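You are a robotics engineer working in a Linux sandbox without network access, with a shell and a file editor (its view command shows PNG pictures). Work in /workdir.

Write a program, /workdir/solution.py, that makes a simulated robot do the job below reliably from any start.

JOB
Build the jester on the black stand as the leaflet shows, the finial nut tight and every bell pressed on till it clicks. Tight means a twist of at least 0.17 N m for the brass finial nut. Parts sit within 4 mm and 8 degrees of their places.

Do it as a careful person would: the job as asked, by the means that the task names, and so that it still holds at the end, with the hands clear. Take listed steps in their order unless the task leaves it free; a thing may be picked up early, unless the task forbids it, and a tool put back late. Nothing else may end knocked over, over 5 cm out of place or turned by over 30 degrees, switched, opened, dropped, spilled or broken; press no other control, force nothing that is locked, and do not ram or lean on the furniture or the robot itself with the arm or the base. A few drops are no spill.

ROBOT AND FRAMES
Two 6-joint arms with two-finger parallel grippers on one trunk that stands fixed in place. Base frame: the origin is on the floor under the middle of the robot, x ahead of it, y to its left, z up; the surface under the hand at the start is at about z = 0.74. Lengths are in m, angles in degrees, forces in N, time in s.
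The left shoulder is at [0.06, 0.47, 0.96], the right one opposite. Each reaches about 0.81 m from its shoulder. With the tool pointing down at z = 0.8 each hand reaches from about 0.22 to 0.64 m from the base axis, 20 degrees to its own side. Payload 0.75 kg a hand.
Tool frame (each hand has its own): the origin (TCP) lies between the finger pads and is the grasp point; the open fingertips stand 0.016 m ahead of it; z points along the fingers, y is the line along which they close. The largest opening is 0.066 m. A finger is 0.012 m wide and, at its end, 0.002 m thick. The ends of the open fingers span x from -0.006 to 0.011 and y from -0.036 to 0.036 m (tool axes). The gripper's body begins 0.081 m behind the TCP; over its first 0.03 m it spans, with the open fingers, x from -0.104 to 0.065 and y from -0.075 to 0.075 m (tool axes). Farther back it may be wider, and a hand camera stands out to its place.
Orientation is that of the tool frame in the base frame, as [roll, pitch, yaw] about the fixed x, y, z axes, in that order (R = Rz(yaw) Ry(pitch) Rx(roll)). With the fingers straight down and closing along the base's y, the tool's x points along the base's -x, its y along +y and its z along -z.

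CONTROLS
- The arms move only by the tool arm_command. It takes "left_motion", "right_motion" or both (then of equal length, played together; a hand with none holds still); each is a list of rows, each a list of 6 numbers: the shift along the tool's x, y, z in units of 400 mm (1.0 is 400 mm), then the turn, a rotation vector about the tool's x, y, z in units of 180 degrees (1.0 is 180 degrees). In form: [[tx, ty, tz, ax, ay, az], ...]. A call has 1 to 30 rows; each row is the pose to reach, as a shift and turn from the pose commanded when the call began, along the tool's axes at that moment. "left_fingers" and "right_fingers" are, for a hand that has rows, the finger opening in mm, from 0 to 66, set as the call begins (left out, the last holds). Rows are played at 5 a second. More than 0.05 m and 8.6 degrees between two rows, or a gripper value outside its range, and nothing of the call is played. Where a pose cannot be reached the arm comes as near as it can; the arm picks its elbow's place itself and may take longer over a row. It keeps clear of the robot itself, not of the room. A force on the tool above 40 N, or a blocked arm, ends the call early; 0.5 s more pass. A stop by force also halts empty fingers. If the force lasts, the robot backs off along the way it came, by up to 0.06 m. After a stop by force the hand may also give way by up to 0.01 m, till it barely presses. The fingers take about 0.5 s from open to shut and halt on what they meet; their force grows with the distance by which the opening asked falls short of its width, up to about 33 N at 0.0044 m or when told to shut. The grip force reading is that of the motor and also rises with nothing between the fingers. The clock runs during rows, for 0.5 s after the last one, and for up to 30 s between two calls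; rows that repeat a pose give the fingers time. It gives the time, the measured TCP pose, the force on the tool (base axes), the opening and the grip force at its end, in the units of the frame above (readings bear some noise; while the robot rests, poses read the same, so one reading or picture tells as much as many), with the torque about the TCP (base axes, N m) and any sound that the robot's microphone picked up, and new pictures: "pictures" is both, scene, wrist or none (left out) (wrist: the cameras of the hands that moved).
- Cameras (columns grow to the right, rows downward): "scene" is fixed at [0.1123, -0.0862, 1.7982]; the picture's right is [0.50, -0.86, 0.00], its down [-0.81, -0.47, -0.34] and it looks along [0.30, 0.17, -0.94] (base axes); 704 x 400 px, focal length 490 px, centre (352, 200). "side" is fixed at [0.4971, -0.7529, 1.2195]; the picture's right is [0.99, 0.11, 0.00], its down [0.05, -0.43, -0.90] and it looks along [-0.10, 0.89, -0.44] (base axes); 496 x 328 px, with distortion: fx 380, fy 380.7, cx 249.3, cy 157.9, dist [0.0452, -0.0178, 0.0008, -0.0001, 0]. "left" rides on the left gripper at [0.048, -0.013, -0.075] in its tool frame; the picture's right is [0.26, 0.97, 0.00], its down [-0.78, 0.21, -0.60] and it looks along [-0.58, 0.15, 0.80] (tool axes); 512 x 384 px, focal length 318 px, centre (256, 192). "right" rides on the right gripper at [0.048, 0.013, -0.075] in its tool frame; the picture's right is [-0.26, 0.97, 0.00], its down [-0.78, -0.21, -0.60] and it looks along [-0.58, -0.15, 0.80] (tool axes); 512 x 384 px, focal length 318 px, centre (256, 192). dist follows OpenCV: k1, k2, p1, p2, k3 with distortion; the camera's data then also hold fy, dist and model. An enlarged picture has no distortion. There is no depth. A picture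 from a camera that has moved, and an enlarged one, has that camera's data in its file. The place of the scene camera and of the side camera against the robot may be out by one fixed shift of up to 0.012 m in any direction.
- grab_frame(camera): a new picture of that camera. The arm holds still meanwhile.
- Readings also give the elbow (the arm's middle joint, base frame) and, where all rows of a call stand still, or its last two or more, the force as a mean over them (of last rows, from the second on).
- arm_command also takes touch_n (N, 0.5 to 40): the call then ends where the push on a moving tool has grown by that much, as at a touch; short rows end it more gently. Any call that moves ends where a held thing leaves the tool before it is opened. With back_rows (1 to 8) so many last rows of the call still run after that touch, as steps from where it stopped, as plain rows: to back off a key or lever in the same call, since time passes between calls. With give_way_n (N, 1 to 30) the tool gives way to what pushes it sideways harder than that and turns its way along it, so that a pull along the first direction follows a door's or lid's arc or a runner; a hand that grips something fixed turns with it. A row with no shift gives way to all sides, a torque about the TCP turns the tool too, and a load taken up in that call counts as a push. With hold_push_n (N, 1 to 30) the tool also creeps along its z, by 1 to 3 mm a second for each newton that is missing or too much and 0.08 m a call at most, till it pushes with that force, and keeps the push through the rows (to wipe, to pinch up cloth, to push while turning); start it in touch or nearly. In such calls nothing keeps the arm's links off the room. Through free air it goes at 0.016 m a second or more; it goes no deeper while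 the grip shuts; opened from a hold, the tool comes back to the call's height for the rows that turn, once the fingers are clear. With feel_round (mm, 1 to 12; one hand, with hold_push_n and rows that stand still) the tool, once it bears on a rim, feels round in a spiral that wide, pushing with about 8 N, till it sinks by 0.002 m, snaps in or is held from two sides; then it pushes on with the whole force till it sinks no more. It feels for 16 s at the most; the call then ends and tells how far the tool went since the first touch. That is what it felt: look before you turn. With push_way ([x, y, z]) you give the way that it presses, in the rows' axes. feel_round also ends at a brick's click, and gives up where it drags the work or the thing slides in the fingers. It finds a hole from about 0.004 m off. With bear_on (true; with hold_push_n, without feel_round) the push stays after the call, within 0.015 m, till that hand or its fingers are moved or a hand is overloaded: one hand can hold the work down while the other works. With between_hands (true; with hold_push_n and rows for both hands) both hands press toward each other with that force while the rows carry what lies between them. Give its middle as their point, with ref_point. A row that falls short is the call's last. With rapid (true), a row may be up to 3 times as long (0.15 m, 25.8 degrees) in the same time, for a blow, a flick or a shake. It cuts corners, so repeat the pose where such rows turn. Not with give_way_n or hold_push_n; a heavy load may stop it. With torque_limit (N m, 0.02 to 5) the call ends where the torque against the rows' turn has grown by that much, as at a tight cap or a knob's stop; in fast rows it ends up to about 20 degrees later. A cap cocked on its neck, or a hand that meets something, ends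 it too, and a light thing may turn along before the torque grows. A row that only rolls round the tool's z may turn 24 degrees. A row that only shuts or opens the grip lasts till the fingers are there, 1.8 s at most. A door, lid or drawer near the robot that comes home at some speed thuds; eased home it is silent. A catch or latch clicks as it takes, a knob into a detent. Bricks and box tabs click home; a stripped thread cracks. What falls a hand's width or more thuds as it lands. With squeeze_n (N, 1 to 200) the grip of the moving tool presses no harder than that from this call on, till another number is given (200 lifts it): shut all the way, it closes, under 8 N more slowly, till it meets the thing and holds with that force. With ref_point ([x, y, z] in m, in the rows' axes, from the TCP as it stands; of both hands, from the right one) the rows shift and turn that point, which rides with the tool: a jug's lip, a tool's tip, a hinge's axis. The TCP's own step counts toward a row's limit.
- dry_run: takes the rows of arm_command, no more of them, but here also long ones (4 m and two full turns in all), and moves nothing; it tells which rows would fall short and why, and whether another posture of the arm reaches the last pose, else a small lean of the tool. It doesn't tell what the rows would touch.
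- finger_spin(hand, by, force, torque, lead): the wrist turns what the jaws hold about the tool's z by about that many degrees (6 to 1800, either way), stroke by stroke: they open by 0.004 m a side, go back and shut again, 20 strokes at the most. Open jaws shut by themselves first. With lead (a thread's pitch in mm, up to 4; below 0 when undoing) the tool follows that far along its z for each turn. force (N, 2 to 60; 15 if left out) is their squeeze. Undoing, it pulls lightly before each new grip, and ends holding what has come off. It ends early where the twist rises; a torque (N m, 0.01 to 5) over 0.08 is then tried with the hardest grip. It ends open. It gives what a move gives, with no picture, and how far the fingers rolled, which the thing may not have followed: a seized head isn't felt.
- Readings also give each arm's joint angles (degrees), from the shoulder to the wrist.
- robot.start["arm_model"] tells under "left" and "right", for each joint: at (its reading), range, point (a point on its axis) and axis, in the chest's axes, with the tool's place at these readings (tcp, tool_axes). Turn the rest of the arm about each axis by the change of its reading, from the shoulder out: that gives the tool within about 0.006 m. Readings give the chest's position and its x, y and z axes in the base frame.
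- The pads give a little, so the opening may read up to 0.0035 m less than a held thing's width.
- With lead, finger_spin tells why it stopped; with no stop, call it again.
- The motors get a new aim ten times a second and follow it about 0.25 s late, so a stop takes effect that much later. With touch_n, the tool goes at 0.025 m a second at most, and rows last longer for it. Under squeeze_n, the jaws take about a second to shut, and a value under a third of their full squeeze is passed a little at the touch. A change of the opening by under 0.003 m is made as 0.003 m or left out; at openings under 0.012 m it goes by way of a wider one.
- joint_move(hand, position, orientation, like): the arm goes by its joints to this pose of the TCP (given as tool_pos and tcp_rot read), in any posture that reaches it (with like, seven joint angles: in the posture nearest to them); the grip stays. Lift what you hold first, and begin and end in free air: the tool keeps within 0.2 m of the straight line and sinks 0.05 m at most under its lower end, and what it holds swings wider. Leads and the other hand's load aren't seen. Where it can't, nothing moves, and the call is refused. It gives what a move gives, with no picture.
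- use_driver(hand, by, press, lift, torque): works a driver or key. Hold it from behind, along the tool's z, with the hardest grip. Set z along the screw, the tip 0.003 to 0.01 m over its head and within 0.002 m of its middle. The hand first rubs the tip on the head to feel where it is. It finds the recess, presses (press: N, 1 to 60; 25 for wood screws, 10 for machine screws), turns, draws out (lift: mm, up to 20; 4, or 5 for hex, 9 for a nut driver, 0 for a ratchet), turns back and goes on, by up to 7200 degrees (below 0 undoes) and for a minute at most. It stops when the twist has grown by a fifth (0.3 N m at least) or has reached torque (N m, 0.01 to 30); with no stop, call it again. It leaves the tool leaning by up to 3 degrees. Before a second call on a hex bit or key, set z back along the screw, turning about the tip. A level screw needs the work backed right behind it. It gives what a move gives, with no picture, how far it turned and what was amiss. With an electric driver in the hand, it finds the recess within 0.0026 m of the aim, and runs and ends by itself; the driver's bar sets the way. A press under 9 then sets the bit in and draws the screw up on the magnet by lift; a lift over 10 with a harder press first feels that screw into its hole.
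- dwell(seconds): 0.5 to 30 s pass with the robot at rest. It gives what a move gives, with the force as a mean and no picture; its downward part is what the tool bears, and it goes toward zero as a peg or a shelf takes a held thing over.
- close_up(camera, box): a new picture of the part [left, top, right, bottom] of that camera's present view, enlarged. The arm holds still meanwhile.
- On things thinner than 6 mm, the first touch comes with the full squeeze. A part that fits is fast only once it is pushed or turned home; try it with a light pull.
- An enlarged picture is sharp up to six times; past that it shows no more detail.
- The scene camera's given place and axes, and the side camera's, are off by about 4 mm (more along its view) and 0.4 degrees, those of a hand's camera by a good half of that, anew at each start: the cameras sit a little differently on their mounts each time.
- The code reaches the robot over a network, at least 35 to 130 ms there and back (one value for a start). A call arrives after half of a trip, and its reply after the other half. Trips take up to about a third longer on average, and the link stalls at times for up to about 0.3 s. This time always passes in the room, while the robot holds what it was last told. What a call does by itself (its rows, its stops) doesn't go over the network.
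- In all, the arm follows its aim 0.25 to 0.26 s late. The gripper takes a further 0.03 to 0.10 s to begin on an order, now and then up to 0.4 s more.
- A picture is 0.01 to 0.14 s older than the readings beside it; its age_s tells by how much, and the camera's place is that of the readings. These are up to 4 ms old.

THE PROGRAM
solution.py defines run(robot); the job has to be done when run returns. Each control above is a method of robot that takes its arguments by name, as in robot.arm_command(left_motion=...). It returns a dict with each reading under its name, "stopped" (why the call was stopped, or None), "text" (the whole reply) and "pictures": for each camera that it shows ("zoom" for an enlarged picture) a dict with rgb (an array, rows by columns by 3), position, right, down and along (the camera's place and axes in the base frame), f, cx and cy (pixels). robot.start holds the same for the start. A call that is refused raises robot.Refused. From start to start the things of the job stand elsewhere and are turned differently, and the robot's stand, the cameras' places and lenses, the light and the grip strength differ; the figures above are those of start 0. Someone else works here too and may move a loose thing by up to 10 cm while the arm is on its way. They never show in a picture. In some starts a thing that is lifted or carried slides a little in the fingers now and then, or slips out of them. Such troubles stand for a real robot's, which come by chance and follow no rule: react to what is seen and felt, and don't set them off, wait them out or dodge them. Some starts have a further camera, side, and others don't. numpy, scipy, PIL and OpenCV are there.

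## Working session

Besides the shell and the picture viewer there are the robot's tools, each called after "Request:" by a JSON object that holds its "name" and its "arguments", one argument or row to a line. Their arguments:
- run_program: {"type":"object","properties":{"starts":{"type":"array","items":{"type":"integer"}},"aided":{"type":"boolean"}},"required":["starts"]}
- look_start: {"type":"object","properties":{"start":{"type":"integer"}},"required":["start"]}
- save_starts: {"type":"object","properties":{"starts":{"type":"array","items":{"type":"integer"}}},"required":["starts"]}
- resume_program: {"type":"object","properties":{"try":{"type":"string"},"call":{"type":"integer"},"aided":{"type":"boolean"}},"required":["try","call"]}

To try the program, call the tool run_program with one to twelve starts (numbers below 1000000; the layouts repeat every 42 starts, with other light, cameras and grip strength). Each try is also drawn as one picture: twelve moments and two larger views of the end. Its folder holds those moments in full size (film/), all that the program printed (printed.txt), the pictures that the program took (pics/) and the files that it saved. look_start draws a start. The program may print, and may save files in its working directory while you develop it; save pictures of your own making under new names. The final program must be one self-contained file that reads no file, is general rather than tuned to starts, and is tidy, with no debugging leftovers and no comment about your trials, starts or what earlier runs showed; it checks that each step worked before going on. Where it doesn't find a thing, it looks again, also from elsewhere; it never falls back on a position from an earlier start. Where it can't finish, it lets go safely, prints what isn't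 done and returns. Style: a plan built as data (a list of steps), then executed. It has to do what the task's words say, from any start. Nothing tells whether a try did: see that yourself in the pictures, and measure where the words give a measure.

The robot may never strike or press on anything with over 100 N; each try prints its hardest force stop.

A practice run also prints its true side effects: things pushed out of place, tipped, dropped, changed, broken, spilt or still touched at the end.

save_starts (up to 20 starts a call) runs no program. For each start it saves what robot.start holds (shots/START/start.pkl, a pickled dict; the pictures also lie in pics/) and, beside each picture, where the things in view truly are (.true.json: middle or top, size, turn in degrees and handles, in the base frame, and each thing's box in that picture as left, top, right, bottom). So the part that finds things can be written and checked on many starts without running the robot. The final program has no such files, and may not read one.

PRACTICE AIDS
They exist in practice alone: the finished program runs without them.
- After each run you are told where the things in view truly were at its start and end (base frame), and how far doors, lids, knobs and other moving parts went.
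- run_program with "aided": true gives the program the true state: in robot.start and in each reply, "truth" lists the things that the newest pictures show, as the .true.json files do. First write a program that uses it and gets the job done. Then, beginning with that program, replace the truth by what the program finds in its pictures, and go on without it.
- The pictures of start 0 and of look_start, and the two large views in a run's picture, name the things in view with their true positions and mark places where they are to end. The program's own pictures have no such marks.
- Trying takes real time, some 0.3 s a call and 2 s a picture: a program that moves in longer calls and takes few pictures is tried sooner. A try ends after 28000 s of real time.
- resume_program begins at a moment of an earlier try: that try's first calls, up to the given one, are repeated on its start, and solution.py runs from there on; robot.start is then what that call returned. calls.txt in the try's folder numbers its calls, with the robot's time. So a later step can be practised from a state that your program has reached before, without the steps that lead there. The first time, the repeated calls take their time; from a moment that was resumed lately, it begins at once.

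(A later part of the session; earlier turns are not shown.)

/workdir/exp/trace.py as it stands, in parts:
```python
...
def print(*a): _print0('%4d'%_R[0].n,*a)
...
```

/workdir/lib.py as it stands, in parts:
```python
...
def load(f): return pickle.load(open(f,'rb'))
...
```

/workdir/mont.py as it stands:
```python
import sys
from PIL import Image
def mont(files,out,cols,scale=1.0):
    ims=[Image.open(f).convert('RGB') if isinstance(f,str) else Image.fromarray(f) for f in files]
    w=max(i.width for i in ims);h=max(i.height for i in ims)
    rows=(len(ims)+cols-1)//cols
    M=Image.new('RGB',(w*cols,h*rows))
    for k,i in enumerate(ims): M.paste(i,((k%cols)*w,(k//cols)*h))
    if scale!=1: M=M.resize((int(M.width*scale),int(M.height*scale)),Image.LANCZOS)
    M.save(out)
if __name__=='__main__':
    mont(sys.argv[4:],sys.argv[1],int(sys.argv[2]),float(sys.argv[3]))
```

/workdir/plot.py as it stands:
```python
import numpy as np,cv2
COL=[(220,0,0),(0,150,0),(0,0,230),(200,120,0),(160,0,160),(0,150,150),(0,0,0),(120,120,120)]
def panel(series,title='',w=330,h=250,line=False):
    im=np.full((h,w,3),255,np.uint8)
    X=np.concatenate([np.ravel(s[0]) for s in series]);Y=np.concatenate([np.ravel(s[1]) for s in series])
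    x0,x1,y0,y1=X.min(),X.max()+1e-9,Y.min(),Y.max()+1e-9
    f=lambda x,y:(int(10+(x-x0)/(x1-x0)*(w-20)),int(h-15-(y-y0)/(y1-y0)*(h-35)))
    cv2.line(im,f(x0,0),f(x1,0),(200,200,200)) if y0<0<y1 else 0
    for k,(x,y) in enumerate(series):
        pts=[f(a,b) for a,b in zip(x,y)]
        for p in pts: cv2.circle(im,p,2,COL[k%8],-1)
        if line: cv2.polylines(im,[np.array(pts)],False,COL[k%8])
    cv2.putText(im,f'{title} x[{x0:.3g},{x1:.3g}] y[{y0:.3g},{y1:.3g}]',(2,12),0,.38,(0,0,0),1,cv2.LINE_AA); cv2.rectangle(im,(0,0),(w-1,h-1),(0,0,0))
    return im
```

```bash
cd /workdir && cat src/m_*.py src/n_*.py; cat b.sh exp/trace.py exp/o.py; cat sum.sh lg.sh ar.sh xs.sh ed.py
```

```text
# ---------------------------------------------------------------- the nut

LEAD = 1 * MM / (2 * np.pi)
TIGHT, AMPLY_TIGHT = 0.19, 0.25
TURNING_GRASPS = round_grasps(25, 9.5, 4.5, [0])


class Turner:
    """Turns the nut about the post's axis in strokes, the hand leaning if it cannot stand upright there."""

    def __init__(self, bench, arm):
        self.bench, self.arm = bench, arm
        (self.stand,), (self.crown,), (self.nut,) = map(bench.those, (STAND, CROWN, NUT))
        room, angles, options = Room(bench, arm, bench.bodies(self.nut)), np.arange(0, -720, -7.5) * DEG, []
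        for grasp in TURNING_GRASPS:
            lean = abs(grasp.frame[0, 2])
            self.grasp = shift(-grasp.frame[0, 3] * (lean < 0.01) * X) @ grasp.frame
            q = self.joints(angles)
            costs = np.where((leeway(q) > 4 * DEG) & (room.clearance(q, grasp.opening) > MM), strain(q), np.inf)
            for count in (25, 19, 14, 10, 7):
                means = np.lib.stride_tricks.sliding_window_view(costs, count).mean(1)
                options.append((0.5 * means.min() + 4 * lean + 30 / count, self.grasp, angles[means.argmin():][:count]))
        self.cost, self.grasp, self.angles = cheapest(options)

    def tools(self, angles, heights=0.):
        return shift(origin(self.nut.pose) + np.multiply.outer(heights, Z)) @ turn(Z, angles) @ self.grasp

    def joints(self, angles, heights=0.):
        return self.arm.chain.joints(self.tools(angles, heights))

    def look(self):
        """Sees where the crown is now; returns the nut's height over it."""
        bench, crown, nut = self.bench, self.crown, self.nut
        picture = bench.shoot(self.arm, origin(nut.pose), 0.036)
        seen = bench.refit(crown, free([1.2 * MM, 1.2 * MM, 0], 0), [picture])
        if seen.share < 0.45 * CROWN.clarity:
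            raise Setback('the crown is not where it was')
        bench.move(self.stand, seen.pose @ inverse(crown.pose) @ self.stand.pose)
        nut.pose = shift(np.r_[crown.pose[:2, 3], nut.pose[2, 3]])
        nut.pose = bench.refit(nut, free([0, 0, 0.6 * MM], 0), [picture]).pose
        return nut.pose[2, 3] - crown.pose[2, 3] - CROWN_HOLE[2] * MM

    def grip(self, squeeze):
        """Takes hold of the nut at the start of a stroke; returns how far it still has to go down."""
        height = self.look()
        self.arm.settle(self.tools(self.angles[0]), -Z, within=0.6 * MM)
        self.arm.fingers(0, 6, squeeze_n=squeeze)
        if self.arm.width < 18 * MM:
            raise Setback('the fingers missed the nut')
        return height

    def twist(self, angle):
        """The twist that the motors bear, their friction included."""
        return -self.arm.wrench @ gap(*self.arm.chain.tool(self.joints(angle - np.array([0, DEG])), true=False)) / DEG

    def turn(self, angles):
        self.arm.play(self.arm.led(self.joints(np.r_[angles, angles[-1]])))
        return self.twist(angles[-1])

    def wrench(self, angle):
        """Turns on to an angle, bearing down so that the stand does not turn along."""
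        q = self.joints(angle)
        self.arm.forward = (self.joints(angle - DEG, -0.2 * MM) > q).astype(int)
        self.arm.exert(q, PINCH, np.outer([-6] * 2, Z))
        return self.twist(angle)

    def turn_back(self, angles):
        arm = self.arm
        arm.play([arm.aim] * 3, TURNING_GRASPS.opening[0], squeeze_n=200)
        arm.learn(arm.goal)
        arm.play(arm.led(self.joints(angles[::-1], MM)))
        arm.take_aim()

    def run_down(self):
        """Turns with a light grip until the fingers slip on the seated nut; returns the twist of free turning."""
        descent = LEAD * np.ptp(self.angles)
        twists, to_go = [], np.inf
        while to_go > -0.3 * MM:
            height = self.grip(7)
            to_go = (min(height, to_go) if height < 0.8 * MM else height) - descent
            twists.append(self.turn(self.angles[:1] - 4 * DEG))
            self.turn(self.angles[1:])
            self.turn_back(self.angles)
            if len(twists) * descent > 10 * MM:
                raise Setback('the nut does not go down')
        return np.median(twists)

    def tighten(self, free_twist):
        """Turns with the hardest grip until the twist is ample or the fingers slip."""
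        for _ in range(4):
            self.grip(200)
            twists, reached = [0, 0], 0
            for angle in np.arange(*self.angles[[0, 6]], -1.5 * DEG):
                twists.append(self.wrench(angle) - free_twist)
                reached = max(reached, np.median(twists[-3:]) * (self.angles[0] - angle > 15 * DEG))
                if reached > AMPLY_TIGHT:
                    break
            self.arm.ease()
            if reached > TIGHT:
                return print('The nut is tight with %.2f N m' % reached)
            self.turn_back(self.angles[:7])
        raise Setback('the nut does not get tight')


def screw_tight(bench, place, crown):
    turner = min((Turner(bench, arm) for arm in bench.arms), key=lambda turner: turner.cost)
    if turner.cost == np.inf:
        raise Setback('neither hand has room to turn the nut')
    arm = turner.arm
    sight_host(bench, arm, crown, origin(place.seat))
    tool = turner.tools(turner.angles[0])
    bench.travel(arm, arm.chain.joints(backed(tool, STAND_OFF)), TURNING_GRASPS.opening[0])
    arm.glide(backed(tool, 3 * MM))
    turner.tighten(turner.run_down())
    let_go(arm)
    follow_stand(bench, bench.views(arm, bench.those(RUFF)[0])[0])


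# ---------------------------------------------------------------- the plan

@dataclass
class Place:
    """A seat for a kind of thing in its host's frame; entry: the height over it at which the two first meet."""
    kind: Kind
    host: Kind
    seat: np.ndarray
    entry: float
    fasten: object = slide_home


@dataclass
class Step:
    words: str
    action: object
    places: list


def on_post(kind, height):
    return [Place(kind, STAND, shift(height * MM * Z), (POST_TOP - height) * MM)]


def loose(bench, kind, place):
    """A loose thing of a kind: the one that is at the place already, or else the handiest."""
    if bench.misses(kind):
        look_for(bench, kind)
    return min((thing for thing in bench.those(kind) if not thing.host), key=lambda thing: (
        norm(origin(thing.pose) - place) > 0.015,
        thing.tries + norm(thing.middle - bench.nearest_arm(thing.middle).chain.shoulder)))


def measure_stand(bench):
    """Finds out how the square post is turned."""
    stand = loose(bench, STAND, origin(bench.mat))
    try:
        sight_host(bench, bench.nearest_arm(stand.middle), stand, 0.14 * Z)
    except Setback:
        bench.forget(stand)


def bring(bench, thing, place, host):
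    """Brings a thing over its place; returns the guide for the way down."""
    rise, mouth = place.entry + 0.016, carry(place.seat, tip_of(thing.kind) + place.entry * Z)
    turns = place.seat @ spins(max(thing.kind.symmetry, STAND.symmetry * (place.host is STAND)))
    arm = fetch(bench, thing, host.pose @ turns, rise, lambda arm: sight_host(bench, arm, host, mouth))
    cost, seat = Holds(bench, arm, thing, present_grasp(arm), host.pose @ turns, rise).best(0)
    if cost == np.inf:
        raise Setback('the %s cannot be seated as it is held' % thing.kind.name)
    bench.travel(arm, arm.chain.joints(shift(rise * Z) @ seat @ inverse(arm.grip)))
    check_grip(bench, arm)
    seat = inverse(host.pose) @ seat
    check_host(bench, arm, host, mouth)
    return Guide(bench, arm, host, seat)


def fell_into_place(bench, place, host):
    """Looks whether a thing that was lost over its place is there; tells whether that leaves nothing to do."""
    seat = origin(host.pose @ place.seat)
    lost = [thing for thing in bench.phantoms if thing.kind is place.kind and norm((origin(thing.pose) - seat)[:2]) < 0.04]
    if lost and bench.misses(place.kind) and is_seated(bench, bench.nearest_arm(seat), lost[-1], host, place.seat):
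        bench.phantoms.remove(lost[-1])
        bench.things.append(Thing(place.kind, lost[-1].pose, None if place.fasten is click_on else host))
        return place.fasten is not click_on
    return False


def fit_one(bench, place, host):
    """Fetches one thing, fastens it in its place and makes sure that it is there."""
    if fell_into_place(bench, place, host):
        return
    thing = loose(bench, place.kind, origin(host.pose @ place.seat))
    thing.tries += 1
    guide = bring(bench, thing, place, host)
    place.fasten(guide, place.entry)
    guide.arm.ease()
    let_go(guide.arm)
    if thing.kind is HEAD:
        host.pose = guide.seat @ inverse(place.seat)
    thing.pose = host.pose @ place.seat
    if place.fasten is not click_on and not is_seated(bench, guide.arm, thing, host, place.seat):
        raise Setback('the %s is not in its place' % thing.kind.name)
    thing.host = host


PLAN = [
    Step('put the ruff on the post', fit_one, on_post(RUFF, 38)),
    Step('press the silver bells on the ruff', fit_one,
         [Place(SILVER_BELL, RUFF, shift(at * MM), PIN_LENGTH * MM, click_on) for at in RUFF_PINS]),
    Step('put the frill on the post', fit_one, on_post(FRILL, 54)),
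    Step('put the head on the post', fit_one, on_post(HEAD, 67)),
    Step('put the crown on the post', fit_one, on_post(CROWN, 123)),
    Step('set the nut on the thread', fit_one, [Place(NUT, CROWN, shift(28 * MM * Z), 5 * MM)]),
    Step('screw the nut tight', screw_tight, [Place(NUT, CROWN, shift(22 * MM * Z), 6 * MM)]),
    Step('stand the horns in the crown', fit_one,
         [Place(kind, CROWN, spin @ shift(CROWN_HOLE * MM), TENON * MM) for kind, spin in zip(HORNS * 2, spins(4))]),
    Step('press the gold bells on the horns', fit_one,
         [Place(GOLD_BELL, horn, shift(HORN_PIN * MM), PIN_LENGTH * MM, click_on) for horn in HORNS]),
]


def free_hands(bench):
    """After a setback: backs off, and sets down what is still held."""
    for arm in sorted(bench.arms, key=lambda arm: bool(arm.held)):
        arm.fingers(0 if arm.held else None)
        if arm.held and arm.width < 3 * MM:
            thing, arm.held = arm.held, None
            bench.forget(thing)
        if arm.held:
            arm.glide(shift(lift_for(bench, arm.held) * Z) @ arm.pose)
            with contextlib.suppress(Setback):
                check_grip(bench, arm)
            set_down(bench, arm, bench.other(arm))
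        elif Room(bench, arm).clearance(arm.q, arm.width) < 0.012:
            let_go(arm)
        arm.take_aim()


def persist(bench, action, *arguments, tries=7):
    """Does something, starting afresh after each setback; tells whether it got done."""
    for bench.setbacks in range(tries):
        try:
            action(bench, *arguments)
            return True
        except (Setback, bench.robot.Refused) as setback:
            print('Setback:', setback)
        for _ in range(3):
            try:
                free_hands(bench)
                break
            except (Setback, bench.robot.Refused) as setback:
                print('Setback:', setback)
    return False


def carry_out(bench, step):
    """Fills a step's places, the farthest first, as the nearer things would be in the way."""
    shoulder = bench.nearest_arm(bench.those(STAND)[0].middle).chain.shoulder
    jobs = [(place, host) for place in step.places for host in bench.those(place.host)]
    jobs.sort(key=lambda job: -norm(origin(job[1].pose @ job[0].seat) - shoulder))
    return all(persist(bench, step.action, *job) for job in jobs)


def run(robot):
    bench, to_do = Bench(robot), list(PLAN)
    if persist(bench, survey, tries=2) and persist(bench, measure_stand):
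        while to_do and carry_out(bench, to_do[0]):
            print('Done:', to_do.pop(0).words)
    for arm in bench.arms:
        persist(bench, Bench.park, arm, tries=2)
    for step in to_do:
        print('Not done:', step.words)
cd /workdir; cat src/?_*.py exp/dev0.py "$@" > solution.py && python3 -c "import ast;ast.parse(open('solution.py').read())"
import sys
_R=[None]; _t0=time.time(); STOP=None; PROFILE=False; RESUMES={}; SHOW=True
_print0=print
def print(*a): _print0('%4d'%_R[0].n,*a)
def _v(x): return '['+' '.join('%.1f'%v for v in x)+']'
def _name(shape): return ([k.name for k in STOCK if k.shape is shape]+['?'])[0]
_fit=fit
def fit(shape,pose,freedom,pictures,others=(),rounds=3):
    f=_fit(shape,pose,freedom,pictures,others,rounds); fr=sys._getframe(1); who=fr.f_code.co_name
    if who=='refit': who=fr.f_back.f_code.co_name
    if who=='<genexpr>' and fr.f_back.f_code.co_name=='sight_host': _sh.append((f,pose,pictures,others))
    if who in ('close_on','sight_host','is_seated','follow_host','check_host') or who.startswith('see_'):
        print('  ',who,_name(shape),'%.2f'%f.share,_v(gap(pose,f.pose)/U6),'#%d'%_k[0])
        if SHOW: show(who+' '+_name(shape),pictures,[(shape,f.pose)],others)
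    return f
_sh=[]; _sight=sight_host
def sight_host(B,a,h,m):
    _sh.clear(); p0=h.pose
    try: _sight(B,a,h,m)
    finally:
        if _sh: f,p,pics,o=max(_sh,key=lambda x:x[0].length); print('   sight',h.kind.name,'%.2f'%f.share,_v(gap(p0,f.pose)/U6),'#%d'%_k[0]); show('sight',pics,[(h.kind.shape,f.pose)],o)
_views=Bench.views
def views(s,*a,**k): r=list(_views(s,*a,**k)); s_last[:]=r; return r
s_last=[]; Bench.views=views
_inspect=inspect
def inspect(B,t):
    m=t.middle
    try: _inspect(B,t)
    finally:
      if s_last:
        f=_fit(*t.body,free(.1*MM,0),s_last[1],B.bodies(t),1); print('   inspect',t.kind.name,'%.2f'%f.share,_v(t.middle/MM),'moved %.1f tilt %.0f'%(norm(m-t.middle)/MM,np.arccos(min(1,t.pose[2,2]))/DEG),'#%d'%_k[0]); show('inspect',s_last[1],[t.body],B.bodies(t))
_cg=check_grip
def check_grip(B,a):
    g=a.grip; t=a.held; sh=B.shoot; ps=[]
    B.shoot=lambda *x: ps.append(sh(*x)) or ps[-1]
    try: return _cg(B,a)
    finally:
        del B.shoot; f=_fit(t.kind.shape,a.pose@a.grip,free(.1*MM,0),ps,B.bodies(t),1); d=shift(-PINCH)@a.grip@inverse(g)@shift(PINCH)
        print('   grip %.2f'%f.share,_v(gap(np.eye(4),d)/U6),'w %.1f'%(a.width/MM),'#%d'%_k[0]); show('grip',ps,[(t.kind.shape,a.pose@a.grip)],B.bodies(t))
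_co=close_on
def close_on(B,a,t,g,*x):
    T=t.pose@g.frame; print('  take',a.side,t.kind.name,'cost %.1f w %.0f/%.0f lean %.0f tilt %.0f'%(g.cost,g.width/MM,g.opening/MM,np.arccos(-T[2,2])/DEG,np.arcsin(abs(T[2,1]))/DEG),_v(carry(g.frame,PINCH)/MM))
    _co(B,a,t,g,*x); print('   shut w %.1f'%(a.width/MM),_v((carry(a.grip@g.frame,FINGERTIP)-FINGERTIP)/MM))
_sink=Guide.sink
def sink(s,h,*a):
    m=s.miss; r=_sink(s,h,*a); print('   sink',_v(m/MM),'->',_v(s.miss/MM),r,'F',_v(s.arm.force),'lean %.0f'%(np.arccos(-s.arm.pose[2,2])/DEG)); return r
Guide.sink=sink
_press=Guide.press
def press(s,F): _press(s,F); print('    press',F,_v(s.miss/MM),'F',_v(s.arm.force))
Guide.press=press
def _wrap(name):
    f=globals()[name]
    def g(*a,**k): print(' ',name); return f(*a,**k)
    globals()[name]=g
for _n in ('set_down','hand_over','look_for','free_hands'): _wrap(_n)
_af=open('arms.txt','w'); _note=Arm.note
def note(s,r):
    _note(s,r)
    if _R[0] and hasattr(s,'aim'): _af.write('%d %s q %s tip %s F %s w %.1f\n'%(_R[0].n,s.side[0],'['+' '.join('%.2f'%v for v in s.q/DEG)+']',_v(carry(s.pose,FINGERTIP)/MM),_v(s.force),s.width/MM)); _af.flush()
Arm.note=note
_play=Arm.play
def play(s,*a,**k):
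    _play(s,*a,**k); _af.write('      %s goal-q %s tipgoal %s\n'%(sys._getframe(1).f_code.co_name,'['+' '.join('%.2f'%v for v in (s.goal-s.q)/DEG)+']',_v(carry(s.chain.tool(s.goal),FINGERTIP)/MM)))
Arm.play=play
class Halt(Exception): pass
MAXSET=99; _fh=free_hands; _ns=[0]
def free_hands(B):
    _ns[0]+=1
    _save(B,B.robot,'setback')
    if _ns[0]>MAXSET: raise Halt
    _fh(B)
_fo=fit_one
def fit_one(B,place,host):
    if any(t.host and t.kind is place.kind and norm(origin(t.pose-host.pose@place.seat))<.01 for t in B.things): return
    if STOP and place.kind.name.endswith(STOP): raise Halt
    print('FIT',place.kind.name,'t %.0f real %.0f'%(B.arms[0].reply['t'],time.time()-_t0)); _fo(B,place,host); B.arms[0].fingers(None,1); save(B,B.robot,place.kind.name)
_st=screw_tight
def screw_tight(B,place,host):
    if not getattr(B,'tight',0): print('SCREW t %.0f real %.0f'%(B.arms[0].reply['t'],time.time()-_t0)); _st(B,place,host); B.tight=1; B.arms[0].fingers(None,1); save(B,B.robot,'tight')
for _s in PLAN: _s.action=globals()[_s.action.__name__]
_tt=Turner.turn; _tw=[]
def _turn(s,a):
    r=_tt(s,a)
    if len(a)>1: print('   stroke %.0f lean %.0f h %.2f tw %.2f %.2f'%(np.ptp(s.angles)/DEG,np.arcsin(s.grasp[0,2])/DEG,(s.nut.pose[2,3]-s.crown.pose[2,3])/MM-22,_tw[-1],r),_v(gap(s.tools(a[-1]),s.arm.pose)[:3]/MM),_v(origin(s.nut.pose)/MM)); _tw.clear()
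    else: _tw.append(r)
    return r
Turner.turn=_turn
_tw0=Turner.wrench
def _wr(s,a): r=_tw0(s,a); _tw.append(r); return r
Turner.wrench=_wr
_tg=Turner.tighten
def _tighten(s,f):
    try: _tg(s,f)
    finally: print('   twists over %.2f:'%f,' '.join('%.0f'%(100*(t-f)) for t in _tw))
Turner.tighten=_tighten
_ex=Arm.exert
def _exert(s,q,p,F):
    m=carry(s.pose,PINCH); _ex(s,q,p,F)
    if sys._getframe(1).f_code.co_name not in ('press','wrench'): print('    push',_v(F[0]),_v((carry(s.pose,PINCH)-m)/MM),'F',_v(s.force))
Arm.exert=_exert
_sv,_ms,_run,_Bench=survey,measure_stand,run,Bench
def survey(B):
    if not B.things: _sv(B); print('found',len(B.things))
def measure_stand(B):
    if not getattr(B,'measured',0): _ms(B); B.measured=1; B.arms[0].fingers(None,1); save(B,B.robot,'stand')
def resumed(robot):
    import glob
    t=robot.start['t']; n=os.getcwd().split('_start')[-1]
    dt,f=min((abs(float(open(f).read())-t),f[:-2]) for f in glob.glob(f'/workdir/runs/*_start{n}/ck_*.pkl.t'))
    print('RESUME',f,dt); assert dt<3
    globals()['RESUME']=f; return restore(robot)
_save=save
def save(B,robot,name): _save(B,robot,name); open(f'ck_{robot.n:04d}.pkl.t','w').write(str(B.arms[0].reply['t']))
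def run(robot):
    robot=_R[0]=Spy(robot)
    if robot.start['t']>0:
        B=resumed(robot); Bench.__init__=lambda s,r: s.__dict__.update({'setbacks':0,'dice':np.random.default_rng(0),**B.__dict__})
    import cProfile,pstats; pr=cProfile.Profile(time.process_time)
    if PROFILE: pr.enable()
    try: _run(robot)
    except Halt: pass
    except Exception: print(traceback.format_exc()); raise
    print('END real %.0f cpu %.0f'%(time.time()-_t0,time.process_time()))
    if PROFILE: pr.disable(); pr.dump_stats('prof')
MAXSET=10
for d in "$@"; do echo "== $d"; grep "Setb\|END\|Trace\|Error\|Not done\|tight with\|thud\|crack\|left the" $d/log.txt | cut -c1-130; done
awk -v a=$2 -v b=$3 '$1>=a && $1<=b' /workdir/runs/$1/${4:-log}.txt | cut -c1-${5:-135}
awk -v a=$2 -v b=$3 '/^[0-9]/{on=($1>=a && $1<=b); if(on) printf "\n%s", $0; next} on{printf " |%s", substr($0,6)}' /workdir/runs/$1/arms.txt; echo
r=$1; c=$2; s=$3; shift 3; fs=""; for k in "$@"; do fs="$fs $(ls /workdir/runs/$r/x$(printf %03d $k)_*)"; done; python3 /workdir/mont.py /workdir/v/a.png $c $s $fs
def sub(f,a,b):
    import glob
    f=glob.glob(f'/workdir/src/{f}_*.py')[0] if len(f)==1 else f
    s=open(f).read(); assert s.count(a)==1,(f,a,s.count(a)); open(f,'w').write(s.replace(a,b))
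```

```bash
cd /workdir && cat exp/dev0.py lib.py; ls runs | tail -12; sh sum.sh runs/033*
```

```text
import pickle,builtins,time,os,traceback
from PIL import Image
np.set_printoptions(linewidth=200,suppress=True,precision=2)
_lf=open('log.txt','w')
def print(*a): builtins.print(*a,file=_lf,flush=True)
def fmt(T): return np.r_[origin(T)/MM,Rotation.from_matrix(T[:3,:3]).as_euler('xyz',degrees=True)]
U6=np.array([MM]*3+[DEG]*3)
class Spy:
    def __init__(s,r): s.r=r; s.n=0; s.start=r.start; s.Refused=r.Refused
    def __getattr__(s,k):
        def f(**a):
            s.n+=1; o=getattr(s.r,k)(**a)
            for l in o['text'].split('\n'):
                if re.search('heard|sound|click|thud|crack|stopped|left the|slip',l,re.I): print('   >>',s.n,l[:200])
            return o
        return f
_k=[0]
def show(name,pics,bodies,others=()):
    ims=[]
    for pic in pics:
        im=np.clip(pic.rgb,0,255).astype(np.uint8).copy()
        for i,(sh,po) in enumerate(bodies):
            e=Edges(pic,sh,po,list(others)+[b for j,b in enumerate(bodies) if j!=i],1.2*MM)
            b,m=e.pulls(np.zeros(len(e.uv)),0.25*MM)
            for (u,v),w in zip(e.uv,b): cv2.circle(im,(int(u*16),int(v*16)),14,(0,255,0) if w>.3 else (255,0,255),-1,cv2.LINE_AA,4)
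        cv2.putText(im,f'{_k[0]} {name}',(4,18),0,.6,(255,255,0),2); ims.append(cv2.resize(im,(512,384)))
    Image.fromarray(np.hstack(ims)).save(f'x{_k[0]:03d}_{name.split()[0]}.jpg',quality=90); _k[0]+=1
class _P(pickle.Pickler):
    def persistent_id(s,o):
        if isinstance(o,Spy): return 'robot'
        if isinstance(o,(Kind,Shape,type)):
            for k,v in globals().items():
                if v is o: return k
def save(obj,robot,name):
    with open(f'ck_{robot.n:04d}{"s"*(name=="setback")}.pkl','wb') as f: _P(f).dump((obj,robot.start,robot.n))
    print('CHECKPOINT',robot.n,name)
def restore(robot):
    import glob
    t=robot.start['t']
    for f in sorted(glob.glob('/workdir/runs/*/ck_*.pkl'),key=os.path.getmtime,reverse=True):
        if RESUME in f:
            class U(pickle.Unpickler):
                def persistent_load(s,k): return robot if k=='robot' else globals()[k]
            obj,robot.start,robot.n=U(open(f,'rb')).load(); return obj
import glob,pickle,sys,time,os
for _f in sorted(glob.glob('/workdir/src/?_*.py')): exec(compile(open(_f).read(),_f,'exec'))
from mont import mont
from plot import panel
from PIL import Image
np.set_printoptions(linewidth=200,suppress=True,precision=2)
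def load(f): return pickle.load(open(f,'rb'))
def readpose(r,h): return frame(Rotation.from_euler('xyz',r[h+'_tcp_rot'],degrees=True).as_rotvec(),r[h+'_tool_pos'])
def overlay(pic,bodies,others=(),scale=1,gain=1.):
    im=np.clip(pic.rgb*gain,0,255).astype(np.uint8).copy()
    if scale!=1: im=cv2.resize(im,None,fx=scale,fy=scale,interpolation=cv2.INTER_CUBIC)
    for i,(sh,po) in enumerate(bodies):
        e=Edges(pic,sh,po,list(others)+[b for j,b in enumerate(bodies) if j!=i],1.2*MM)
        b,m=e.pulls(np.zeros(len(e.uv)),0.25*MM)
        for (u,v),w in zip(e.uv,b):
            cv2.circle(im,(int(((u+.5)*scale-.5)*16),int(((v+.5)*scale-.5)*16)),14,(0,255,0) if w>.3 else (255,0,255),-1,cv2.LINE_AA,4)
    return im
def fmt(T): return np.r_[origin(T)/MM,Rotation.from_matrix(T[:3,:3]).as_euler('xyz',degrees=True)]
def sub(f,a,b):
    s=open(f).read(); assert a in s,(f,a); open(f,'w').write(s.replace(a,b))
class Dummy: pass
def ck(f):
    robot=Dummy()
    class U(pickle.Unpickler):
        def persistent_load(s,k): return robot if k=='robot' else globals()[k]
    obj,robot.start,robot.n=U(open(glob.glob(f)[0],'rb')).load(); return obj
def survey_data(n):
    B,out,ds=ck(f'/workdir/runs/017_start{n}/ck_*'); pics=[]
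    for side,q,q2,d in out:
        a=B.arms[side=='right']; a.q=q; B.other(a).q=q2
        p=Picture(d,a.pose@a.chain.lens,a.gain); p.hands=a.bodies()[:2]+B.other(a).bodies(); pics.append(p)
    return B,pics
STARTS=[0,1,2,4,7,9,10,12,14,16,17]
def view_data(n):
    B,out=ck(sorted(glob.glob(f'/workdir/runs/018_start{n}/ck_*'))[-1]); res=[]
    for i,g,ps in out:
        for p in ps: p.rgb=(p.data['rgb']*g).astype(np.float32)
        res.append((B.things[i],ps[:2],ps[2:]))
    return B,res
VS=[1,2,7,9,12,16,19]
import json
def run_pics(B,run,lo,hi):
    out=[]
    for f in sorted(glob.glob(f'/workdir/runs/{run}/pics/*_*.png')):
        b=os.path.basename(f)[:-4]; k,side=int(b.split('_')[0]),b.split('_')[1]
        if lo<=k<=hi and side in ('left','right'):
            d=json.load(open(f[:-4]+'.json')); d['rgb']=np.array(Image.open(f).convert('RGB')); a=B.arms[side=='right']
            q=a.chain.read_joints(stated_pose(d)@inverse(a.chain.mount)); p=Picture(d,a.chain.predict(q)[0],a.gain); p.hands=a.bodies(q,.066)[:2]+B.other(a).bodies(); p.k=k; out.append(p)
    return out
def pic_file(run,call):
    L=[l.split() for l in open(f'/workdir/runs/{run}/calls.txt')]; ks=[int(l[0]) for l in L if l[3] in('grab_frame','close_up')]
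    fs=sorted(glob.glob(f'/workdir/runs/{run}/pics/*.png'),key=lambda f:int(os.path.basename(f).split('_')[0]))
    return fs[ks.index(call)-len(ks)]
def pic_at(B,a,run,call):
    f=pic_file(run,call); d=json.load(open(f[:-4]+'.json')); d['rgb']=np.array(Image.open(f).convert('RGB'))
    a.q=a.chain.read_joints(stated_pose(d)@inverse(a.chain.mount)); p=Picture(d,a.pose@a.chain.lens,a.gain); p.hands=a.bodies()[:2]; return p
029_start7
030_start7
031_start7
032_start7
033_start0
033_start1
033_start2
033_start3
033_start4
033_start5
033_start6
033_start8
== runs/033_start0
 314 Setback: the silver bell has moved
 330 Setback: the silver bell is not where it was
 823 The nut is tight with 0.25 N m
1469 END real 3263 cpu 170
== runs/033_start1
 424 Setback: the frill jams
 549 Setback: the head is not made out in the fingers
 596 Setback: the head is not made out in the fingers
 827 Setback: the crown does not go on
1378 Setback: the nut does not get tight
1576 Setback: the nut does not get tight
1783 Setback: the nut does not get tight
1957 The nut is tight with 0.23 N m
2456 Setback: the right arm was stopped: stopped in row 2 (right hand): the force on the tool passed its limit at 47 N (the readin
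2461 Setback: there is no way to set the gold bell down
2466 Setback: there is no way to set the gold bell down
2471 Setback: there is no way to set the gold bell down
2480 Setback: the gold bell is not where it was
2480 END real 6395 cpu 186
== runs/033_start2
 313 Setback: the silver bell is not where it was
 421 Setback: the right arm does not reach there
 457 Setback: the silver bell has moved
 592 Setback: the fingers do not get round the silver bell
 717 Setback: the silver bell does not click
 875 Setback: the left arm was stopped: stopped in row 25 (left hand): the arm was blocked (hand on something outside); the comman
1022 Setback: the silver bell does not come to lie handily
1029 Not done: press the silver bells on the ruff
1029 Not done: put the frill on the post
1029 Not done: put the head on the post
1029 Not done: put the crown on the post
1029 Not done: set the nut on the thread
1029 Not done: screw the nut tight
1029 Not done: stand the horns in the crown
1029 Not done: press the gold bells on the horns
1029 END real 2115 cpu 133
== runs/033_start3
 734 The nut is tight with 0.22 N m
 883 Setback: the red horn does not go on
 917 Setback: the fingers do not get round the red horn
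1057 Setback: the red horn does not go on
1314 Setback: the red horn does not go on
1456 Setback: the red horn does not go on
1600 Setback: the red horn does not go on
1727 Setback: the red horn does not come to lie handily
1733 Not done: stand the horns in the crown
1733 Not done: press the gold bells on the horns
1733 END real 4170 cpu 243
== runs/033_start4
 448 Setback: the head is not made out in the fingers
 858 The nut is tight with 0.21 N m
1007 Setback: the red horn does not go on
1200 Setback: the red horn does not go on
1358 Setback: the red horn does not go on
1522 Setback: the red horn does not go on
1670 Setback: the red horn does not go on
1835 Setback: the red horn does not go on
2029 Setback: the red horn does not go on
2034 Setback: there is no way to set the red horn down
2039 Setback: there is no way to set the red horn down
2044 Setback: there is no way to set the red horn down
2047 Not done: stand the horns in the crown
2047 Not done: press the gold bells on the horns
2047 END real 5282 cpu 215
== runs/033_start5
 196 Setback: the right arm was stopped: stopped in row 3 (right hand): the force on the tool passed its limit at 51 N (the readin
 265 Setback: the right arm does not reach there
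 883 Setback: the nut does not go on
1143 The nut is tight with 0.25 N m
1335 Setback: the fingers do not get round the green horn
1367 Setback: the green horn is not made out in the fingers
1909 END real 4597 cpu 216
== runs/033_start6
 333 Setback: the left arm does not reach there
 563 Setback: the fingers do not get round the crown
 840 The nut is tight with 0.27 N m
 970 Setback: the red horn does not come to lie handily
1139 Setback: the red horn does not go on
1268 Setback: the red horn does not come to lie handily
1427 Setback: the red horn does not go on
1556 Setback: the red horn does not come to lie handily
1759 Setback: the red horn does not go on
1888 Setback: the red horn does not come to lie handily
1894 Not done: stand the horns in the crown
1894 Not done: press the gold bells on the horns
1894 END real 4028 cpu 259
== runs/033_start8
 306 Setback: the fingers do not get round the silver bell
 458 Setback: the head is not made out in the fingers
 908 The nut is tight with 0.19 N m
1144 Setback: the red horn does not go on
1269 Setback: the left arm does not reach there
1274 Setback: there is no way to set the red horn down
1279 Setback: there is no way to set the red horn down
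1284 Setback: there is no way to set the red horn down
1391 Setback: the red horn is not where it was
1514    >> 1514 stopped in row 8 (right hand): the held thing left the tool; the commanded pose is now the measured one
1514 Setback: the right arm was stopped: stopped in row 8 (right hand): the held thing left the tool; the commanded pose is now th
1517 Setback: the green horn is not where it was
1543 Setback: neither hand can get hold of the green horn
1555 Setback: neither hand can get hold of the green horn
1555 END real 3781 cpu 161
```

View /workdir/start0/pics/000_scene.png

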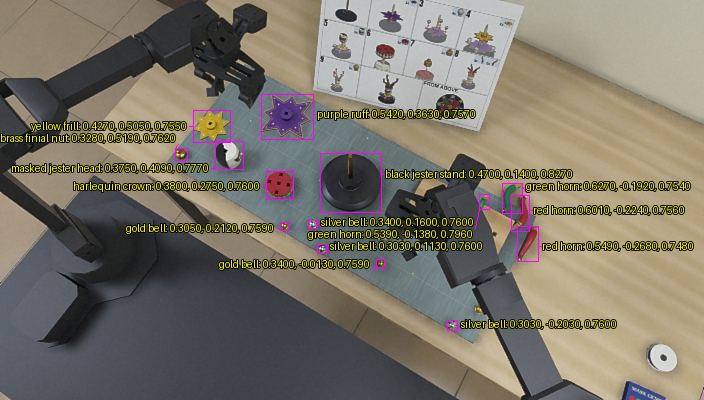

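```bash
cd /workdir && ls runs/033_start0 | grep -v "^x\|ck_" ; for s in 0 3 4 5 6 8 1; do echo == $s; grep "stroke\|twists over" runs/033_start$s/log.txt | cut -c1-220 | tail -7; done
```

```text
arms.txt
calls.txt
film
film.png
log.txt
pics
printed.txt
solution.py
== 0
 749    stroke 180 lean 0 h 2.26 tw 0.03 0.05 [0.1 -0.3 0.3] [474.9 128.2 896.4]
 759    stroke 180 lean 0 h 2.00 tw 0.02 0.01 [-0.1 -0.3 -1.3] [475.2 128.1 896.1]
 771    stroke 180 lean 0 h 1.49 tw 0.04 0.09 [-0.3 -0.8 0.5] [475.2 128.1 895.6]
 780    stroke 180 lean 0 h 0.97 tw 0.04 0.07 [-0.0 -0.0 -0.9] [475.0 128.2 895.1]
 791    stroke 180 lean 0 h 0.43 tw 0.06 0.09 [0.9 1.1 -0.6] [474.9 128.1 894.5]
 799    stroke 180 lean 0 h 0.01 tw 0.06 0.07 [-0.5 -1.1 0.5] [474.9 128.0 894.1]
 823    twists over 0.04: -1 10 9 12 16 13 18 20 20 17 15 24 31 25
== 3
 654    stroke 180 lean 0 h 2.41 tw 0.06 0.07 [-1.0 -1.1 1.7] [412.2 76.8 896.7]
 662    stroke 180 lean 0 h 1.84 tw 0.05 0.02 [-0.9 -1.5 -0.4] [411.6 76.9 896.1]
 670    stroke 180 lean 0 h 1.46 tw 0.06 0.10 [0.1 -0.6 1.0] [411.4 77.1 895.8]
 681    stroke 180 lean 0 h 1.16 tw 0.07 0.04 [-0.6 -1.2 -1.3] [411.0 76.8 895.5]
 689    stroke 180 lean 0 h 0.65 tw 0.03 0.02 [-1.6 -1.5 -0.8] [411.2 77.0 894.9]
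 697    stroke 180 lean 0 h 0.06 tw 0.04 0.10 [-1.0 -1.1 -0.2] [410.5 77.4 894.4]
 734    twists over 0.05: -5 8 11 11 12 15 20 18 19 22 22 21 21 14 7 14 12 13 12 15 14 14 9 11 12 13 13 18 15 17
== 4
 766    stroke 180 lean 0 h 1.75 tw 0.08 0.03 [-1.8 -0.8 -2.3] [413.4 -87.4 895.6]
 778    stroke 180 lean 0 h 1.42 tw 0.06 0.02 [-0.5 0.1 -0.7] [412.0 -87.6 895.3]
 790    stroke 180 lean 0 h 1.16 tw 0.10 0.09 [1.6 -4.0 -1.3] [411.7 -87.8 895.0]
 801    stroke 180 lean 0 h 0.89 tw 0.08 0.08 [-1.7 0.9 0.1] [411.0 -89.9 894.7]
 812    stroke 180 lean 0 h 0.76 tw 0.10 0.01 [-1.6 1.1 -0.5] [411.0 -90.5 894.6]
 820    stroke 180 lean 0 h 0.54 tw 0.09 0.09 [-1.1 -0.7 -1.2] [412.3 -91.7 894.4]
 858    twists over 0.07: -1 10 14 19 22 20 19 23 17 10 15 18 18 19 20 12 16 15 12 19 16 20 23 19 21 20 19 20 17 16
== 5
1052    stroke 180 lean 0 h 2.45 tw 0.03 0.07 [-2.7 -1.6 -0.3] [438.3 118.5 896.6]
1062    stroke 180 lean 0 h 1.89 tw 0.05 0.06 [-1.1 -0.6 -2.8] [436.3 118.7 896.0]
1072    stroke 180 lean 0 h 1.43 tw 0.04 0.01 [-0.6 -0.3 0.4] [436.3 118.7 895.6]
1084    stroke 180 lean 0 h 1.00 tw 0.02 0.09 [-1.1 1.2 -1.7] [436.0 118.5 895.1]
1096    stroke 180 lean 0 h 0.35 tw 0.10 0.10 [-0.7 -0.7 -0.9] [435.4 119.3 894.5]
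1105    stroke 180 lean 0 h 0.31 tw 0.02 0.06 [-2.1 -1.1 1.1] [436.1 119.4 894.5]
1143    twists over 0.04: -4 9 10 13 16 16 19 17 16 10 16 15 19 22 24 25 23 27 22 14 21 17 18 12 10 10 11 16 21 19
== 6
 779    stroke 180 lean 0 h 2.25 tw 0.02 0.06 [-0.2 0.1 -0.1] [385.6 73.9 896.1]
 787    stroke 180 lean 0 h 1.81 tw 0.04 0.03 [0.3 -0.2 -0.3] [384.9 73.6 895.7]
 795    stroke 180 lean 0 h 1.28 tw -0.00 0.05 [-0.3 0.2 0.4] [385.0 73.5 895.2]
 805    stroke 180 lean 0 h 0.81 tw 0.01 0.09 [-0.8 -1.2 -1.3] [384.2 73.4 894.7]
 814    stroke 180 lean 0 h 0.46 tw 0.04 0.13 [-2.7 -2.3 0.7] [384.1 73.5 894.3]
 822    stroke 180 lean 0 h 0.36 tw 0.09 0.10 [1.4 1.3 -2.0] [384.3 74.4 894.3]
 840    twists over 0.04: -1 18 18 19 24 26 21 26 27 27 25
== 8
 813    stroke 135 lean 23 h 1.54 tw 0.13 0.14 [-0.2 0.2 -1.0] [454.1 -37.7 895.7]
 825    stroke 135 lean 23 h 1.23 tw 0.17 0.18 [0.2 0.2 -1.1] [454.4 -37.5 895.4]
 838    stroke 135 lean 23 h 0.87 tw 0.20 0.18 [0.8 -0.4 -0.2] [454.6 -37.3 895.0]
 849    stroke 135 lean 23 h 0.62 tw -0.01 0.23 [0.6 -0.5 -0.7] [454.6 -37.2 894.8]
 860    stroke 135 lean 23 h 0.32 tw 0.13 0.16 [2.5 -0.8 2.0] [454.9 -37.4 894.5]
 870    stroke 135 lean 23 h -0.00 tw 0.25 0.12 [2.4 -1.3 0.8] [455.3 -37.2 894.1]
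 908    twists over 0.15: 8 10 9 11 13 14 15 15 14 18 19 18 18 -1 10 19 8 11 13 6 8 5 7 14 16 17 19 16 22 15
== 1
1627    stroke 97 lean 23 h 0.51 tw 0.21 0.15 [-0.0 -0.7 -0.5] [500.9 -34.8 894.3]
1783    twists over 0.21: -2 17 15 19 19 15 16 8 2 7 3 -7 4 -2 -3 3 -0 0 4 -8 -3 8 5 1 -11 -4 -2 1 -5 -2 -26 16 17 14 22 21 15 11 9 0 -6 -1 5 8 3 5 -2 1 4 -3 -1 4 7 9 4 1 -6 -4 -2 0 -4 6 10 8 15 17 18 14 13 7 5 4 -2 1 5 
1812    stroke 97 lean 23 h 0.64 tw 0.08 0.12 [-0.4 -0.5 0.7] [500.1 -35.3 894.3]
1821    stroke 97 lean 23 h 0.75 tw 0.19 0.15 [-0.5 -0.4 -0.3] [500.2 -35.2 894.4]
1831    stroke 97 lean 23 h 0.72 tw 0.23 0.15 [0.9 -0.8 -0.1] [500.3 -34.9 894.3]
1842    stroke 97 lean 23 h 0.73 tw 0.10 0.05 [-0.0 -0.7 -0.7] [500.3 -35.0 894.3]
1957    twists over 0.14: -16 12 13 13 14 19 21 26 21 13 11 8 9 7 8 5 7 8 0 3 7 6 7 5 -2 13 4 5 8 4 -26 4 8 15 17 16 25 21 22 16 14 11 11 8 -7 12 12 9 6 5 6 3 5 4 5 8 14 8 7 2 -20 2 11 10 21 19 22 24 18 27 23 16 2 8 12 6
```

```bash
cd /workdir && ls exp; cat p7.py; ls runs/033_start0/pics | head -8; python3 - <<'E'
import json,glob
f=sorted(glob.glob('/workdir/shots/0/pics/*scene*true.json')+glob.glob('/workdir/shots/0/*true.json'))
print(f[:2]); d=json.load(open(f[0])); print([x for x in (d if isinstance(d,list) else d['things']) if 'nut' in str(x) or 'stand' in str(x)])
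E
```

```text
dev0.py
e1.py
e10.py
e11.py
e12.py
e13.py
e14.py
e15.py
e16.py
e17.py
e18.py
e19.py
e2.py
e3.py
e4.py
e5.py
e6.py
e7.py
e8.py
e9.py
h0.py
o.py
trace.py
from lib import *
for r in sys.argv[1:]:
    n=r.split('start')[1]; B=ck(sorted(glob.glob(f'runs/{r}/ck_*.pkl'))[0]); T={}
    for f in glob.glob(f'shots/{n}/pics/*.true.json'):
        d=json.load(open(f))
        for t in (d['things'] if isinstance(d,dict) else d):
            if 'centre' in t: T[(t['name'],tuple(np.round(t['centre'],3)))]=np.array(t['centre'])
    off=B.those(STAND)[0].middle-[v for k,v in T.items() if 'stand' in k[0]][0]
    for k,v in T.items():
        if re.search('bell|horn',k[0]) and not any(t.kind.name==k[0] and norm(t.middle-off-v)<.025 for t in B.things): print(r,'missed',k[0],v*1000)
    for t in B.things:
        if t.kind in HORNS+BELLS and not any(t.kind.name==k[0] and norm(t.middle-off-v)<.025 for k,v in T.items()): print(r,'false',t.kind.name,(t.middle-off)*1000)
000_left.json
000_left.png
000_right.json
000_right.png
000_scene.json
000_scene.png
000_side.json
000_side.png
['/workdir/shots/0/pics/000_scene.true.json']
[{'name': 'black jester stand', 'centre': [0.47, 0.14, 0.827], 'size': [0.14, 0.14, 0.156], 'yaw': -45.0, 'tilt': 0, 'foot_top_z': [0.749, 0.905], 'box': [320, 153, 381, 212]}, {'name': 'brass finial nut', 'centre': [0.328, 0.519, 0.762], 'size': [0.025, 0.025, 0.027], 'yaw': 119.0, 'tilt': 0, 'foot_top_z': [0.749, 0.776], 'box': [175, 148, 187, 160]}]
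```

```bash
cd /workdir && sh lg.sh 033_start1 395 430; sh lg.sh 033_start1 520 600 | grep -v "push\|press"; sh lg.sh 033_start4 430 470 | grep -v "push\|press";  sh lg.sh 033_start8 440 480 | grep -v "push\|press"
```

```text
 397    grip 0.51 [0.2 -0.1 0.2 0.0 0.0 -0.0] w 24.3 #46
 401    grip 0.47 [0.1 0.0 -0.1 0.0 0.0 -0.0] w 24.3 #47
 402    check_host stand 0.61 [0.2 -0.1 -0.1 0.0 0.0 0.0] #48
 411    sink [-0.3 -0.2 104.3] -> [0.3 0.6 80.6] True F [1.2 -3.0 3.4] lean 38
 414     press 6 [-0.5 0.4 55.2] F [1.0 -2.7 5.4]
 415     press 12 [-0.9 1.5 47.6] F [8.3 -9.8 10.1]
 417     press 6 [-1.0 0.3 37.5] F [3.0 -5.0 4.8]
 418     press 12 [-0.6 0.5 34.3] F [9.3 -11.7 11.9]
 419     press 18 [-1.6 3.0 25.9] F [12.4 -13.3 14.6]
 421     press 6 [-0.5 0.2 17.0] F [-0.3 -1.3 5.4]
 422     press 12 [-0.7 0.9 14.2] F [8.9 -10.9 12.7]
 423     press 18 [-0.8 1.2 13.7] F [9.8 -11.2 17.6]
 424     press 25 [-0.5 1.7 13.2] F [10.9 -13.1 21.2]
 424    sink [0.3 0.6 80.6] -> [-0.5 1.7 13.2] False F [10.9 -13.1 21.2] lean 38
 424 Setback: the frill jams
 424 CHECKPOINT 424 setback
 424   free_hands
 429    grip 0.48 [-2.3 0.0 1.2 -1.5 -3.2 -2.2] w 24.3 #49
 429   set_down
 525    inspect head 0.54 [329.9 231.5 776.8] moved 1.2 tilt 1 #59
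 533    follow_host stand 0.54 [0.4 -0.2 0.0 0.0 0.0 -0.0] #60
 533    sight stand 0.58 [0.1 -0.4 0.0 0.0 0.0 -0.9] #61
 533   take left head cost 0.8 w 56/66 lean 37 tilt 0 [-3.2 -1.8 26.2]
 538    close_on head 0.56 [0.4 0.4 0.2 0.6 -0.1 0.2] #62
 543    shut w 53.8 [-0.3 0.0 -0.3]
 546    grip 0.29 [0.1 -0.0 -0.0 -0.5 -0.3 -0.6] w 53.8 #63
 549    grip 0.20 [-0.0 0.0 -0.0 -0.0 -0.0 -0.0] w 53.8 #64
 549 Setback: the head is not made out in the fingers
 549 CHECKPOINT 549 setback
 549   free_hands
 554    grip 0.23 [-0.0 0.0 -0.0 -0.0 -0.0 -0.0] w 53.8 #65
 554   set_down
 562 FIT head t 1045 real 1187
 573    inspect head 0.67 [357.4 -1.7 776.9] moved 0.3 tilt 0 #66
 581    follow_host stand 0.55 [0.2 -0.0 0.0 0.0 0.0 0.0] #67
 581    sight stand 0.56 [0.1 0.0 0.0 0.0 0.0 0.5] #68
 581   take right head cost 0.4 w 56/66 lean 30 tilt 0 [-2.1 -2.1 26.0]
 586    close_on head 0.58 [-0.0 -0.1 0.1 -0.1 -0.1 -1.0] #69
 593    shut w 54.7 [1.4 -0.0 0.4]
 596    grip 0.03 [-0.0 0.0 0.0 -0.0 0.0 0.0] w 54.7 #70
 596 Setback: the head is not made out in the fingers
 596 CHECKPOINT 596 setback
 596   free_hands
 434    follow_host stand 0.63 [0.2 0.5 0.0 0.0 0.0 0.0] #50
 434    sight stand 0.58 [0.1 0.5 -0.3 0.0 0.0 0.2] #51
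 434   take left head cost 0.8 w 56/66 lean 37 tilt 0 [-3.2 -1.8 26.2]
 439    close_on head 0.38 [-0.0 0.6 0.1 0.6 0.2 0.3] #52
 445    shut w 53.6 [0.5 -0.0 -1.7]
 448    grip 0.21 [0.0 0.0 -0.0 0.0 -0.0 0.0] w 53.6 #53
 448 Setback: the head is not made out in the fingers
 448 CHECKPOINT 448 setback
 448   free_hands
 453    grip 0.19 [0.0 0.0 -0.0 0.0 -0.0 0.0] w 53.6 #54
 453   set_down
 461 FIT head t 866 real 936
 469    inspect head 0.57 [445.3 63.1 777.2] moved 0.3 tilt 0 #55
 443    follow_host stand 0.53 [-0.3 0.5 0.0 0.0 0.0 0.0] #53
 443    sight stand 0.59 [-0.6 0.3 -0.3 0.0 0.0 0.1] #54
 443   take left head cost 0.4 w 56/66 lean 30 tilt 0 [-0.0 -2.9 26.0]
 449    close_on head 0.45 [-0.4 -0.3 0.2 -0.1 0.4 0.1] #55
 455    shut w 54.2 [0.3 -0.0 -0.1]
 458    grip 0.21 [-0.0 0.0 0.0 0.0 0.0 0.0] w 54.2 #56
 458 Setback: the head is not made out in the fingers
 458 CHECKPOINT 458 setback
 458   free_hands
 463    grip 0.24 [-0.0 0.0 0.0 0.0 0.0 0.0] w 54.2 #57
 463   set_down
 472 FIT head t 879 real 931
 480    inspect head 0.53 [339.0 50.5 776.8] moved 0.3 tilt 1 #58
```

```bash
cd /workdir && python3 mont.py v/a.png 3 0.7 runs/033_start1/x063* runs/033_start1/x064* runs/033_start1/x070* runs/033_start4/x053* runs/033_start8/x056* runs/033_start1/x049*
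```

```text
(no output)
```

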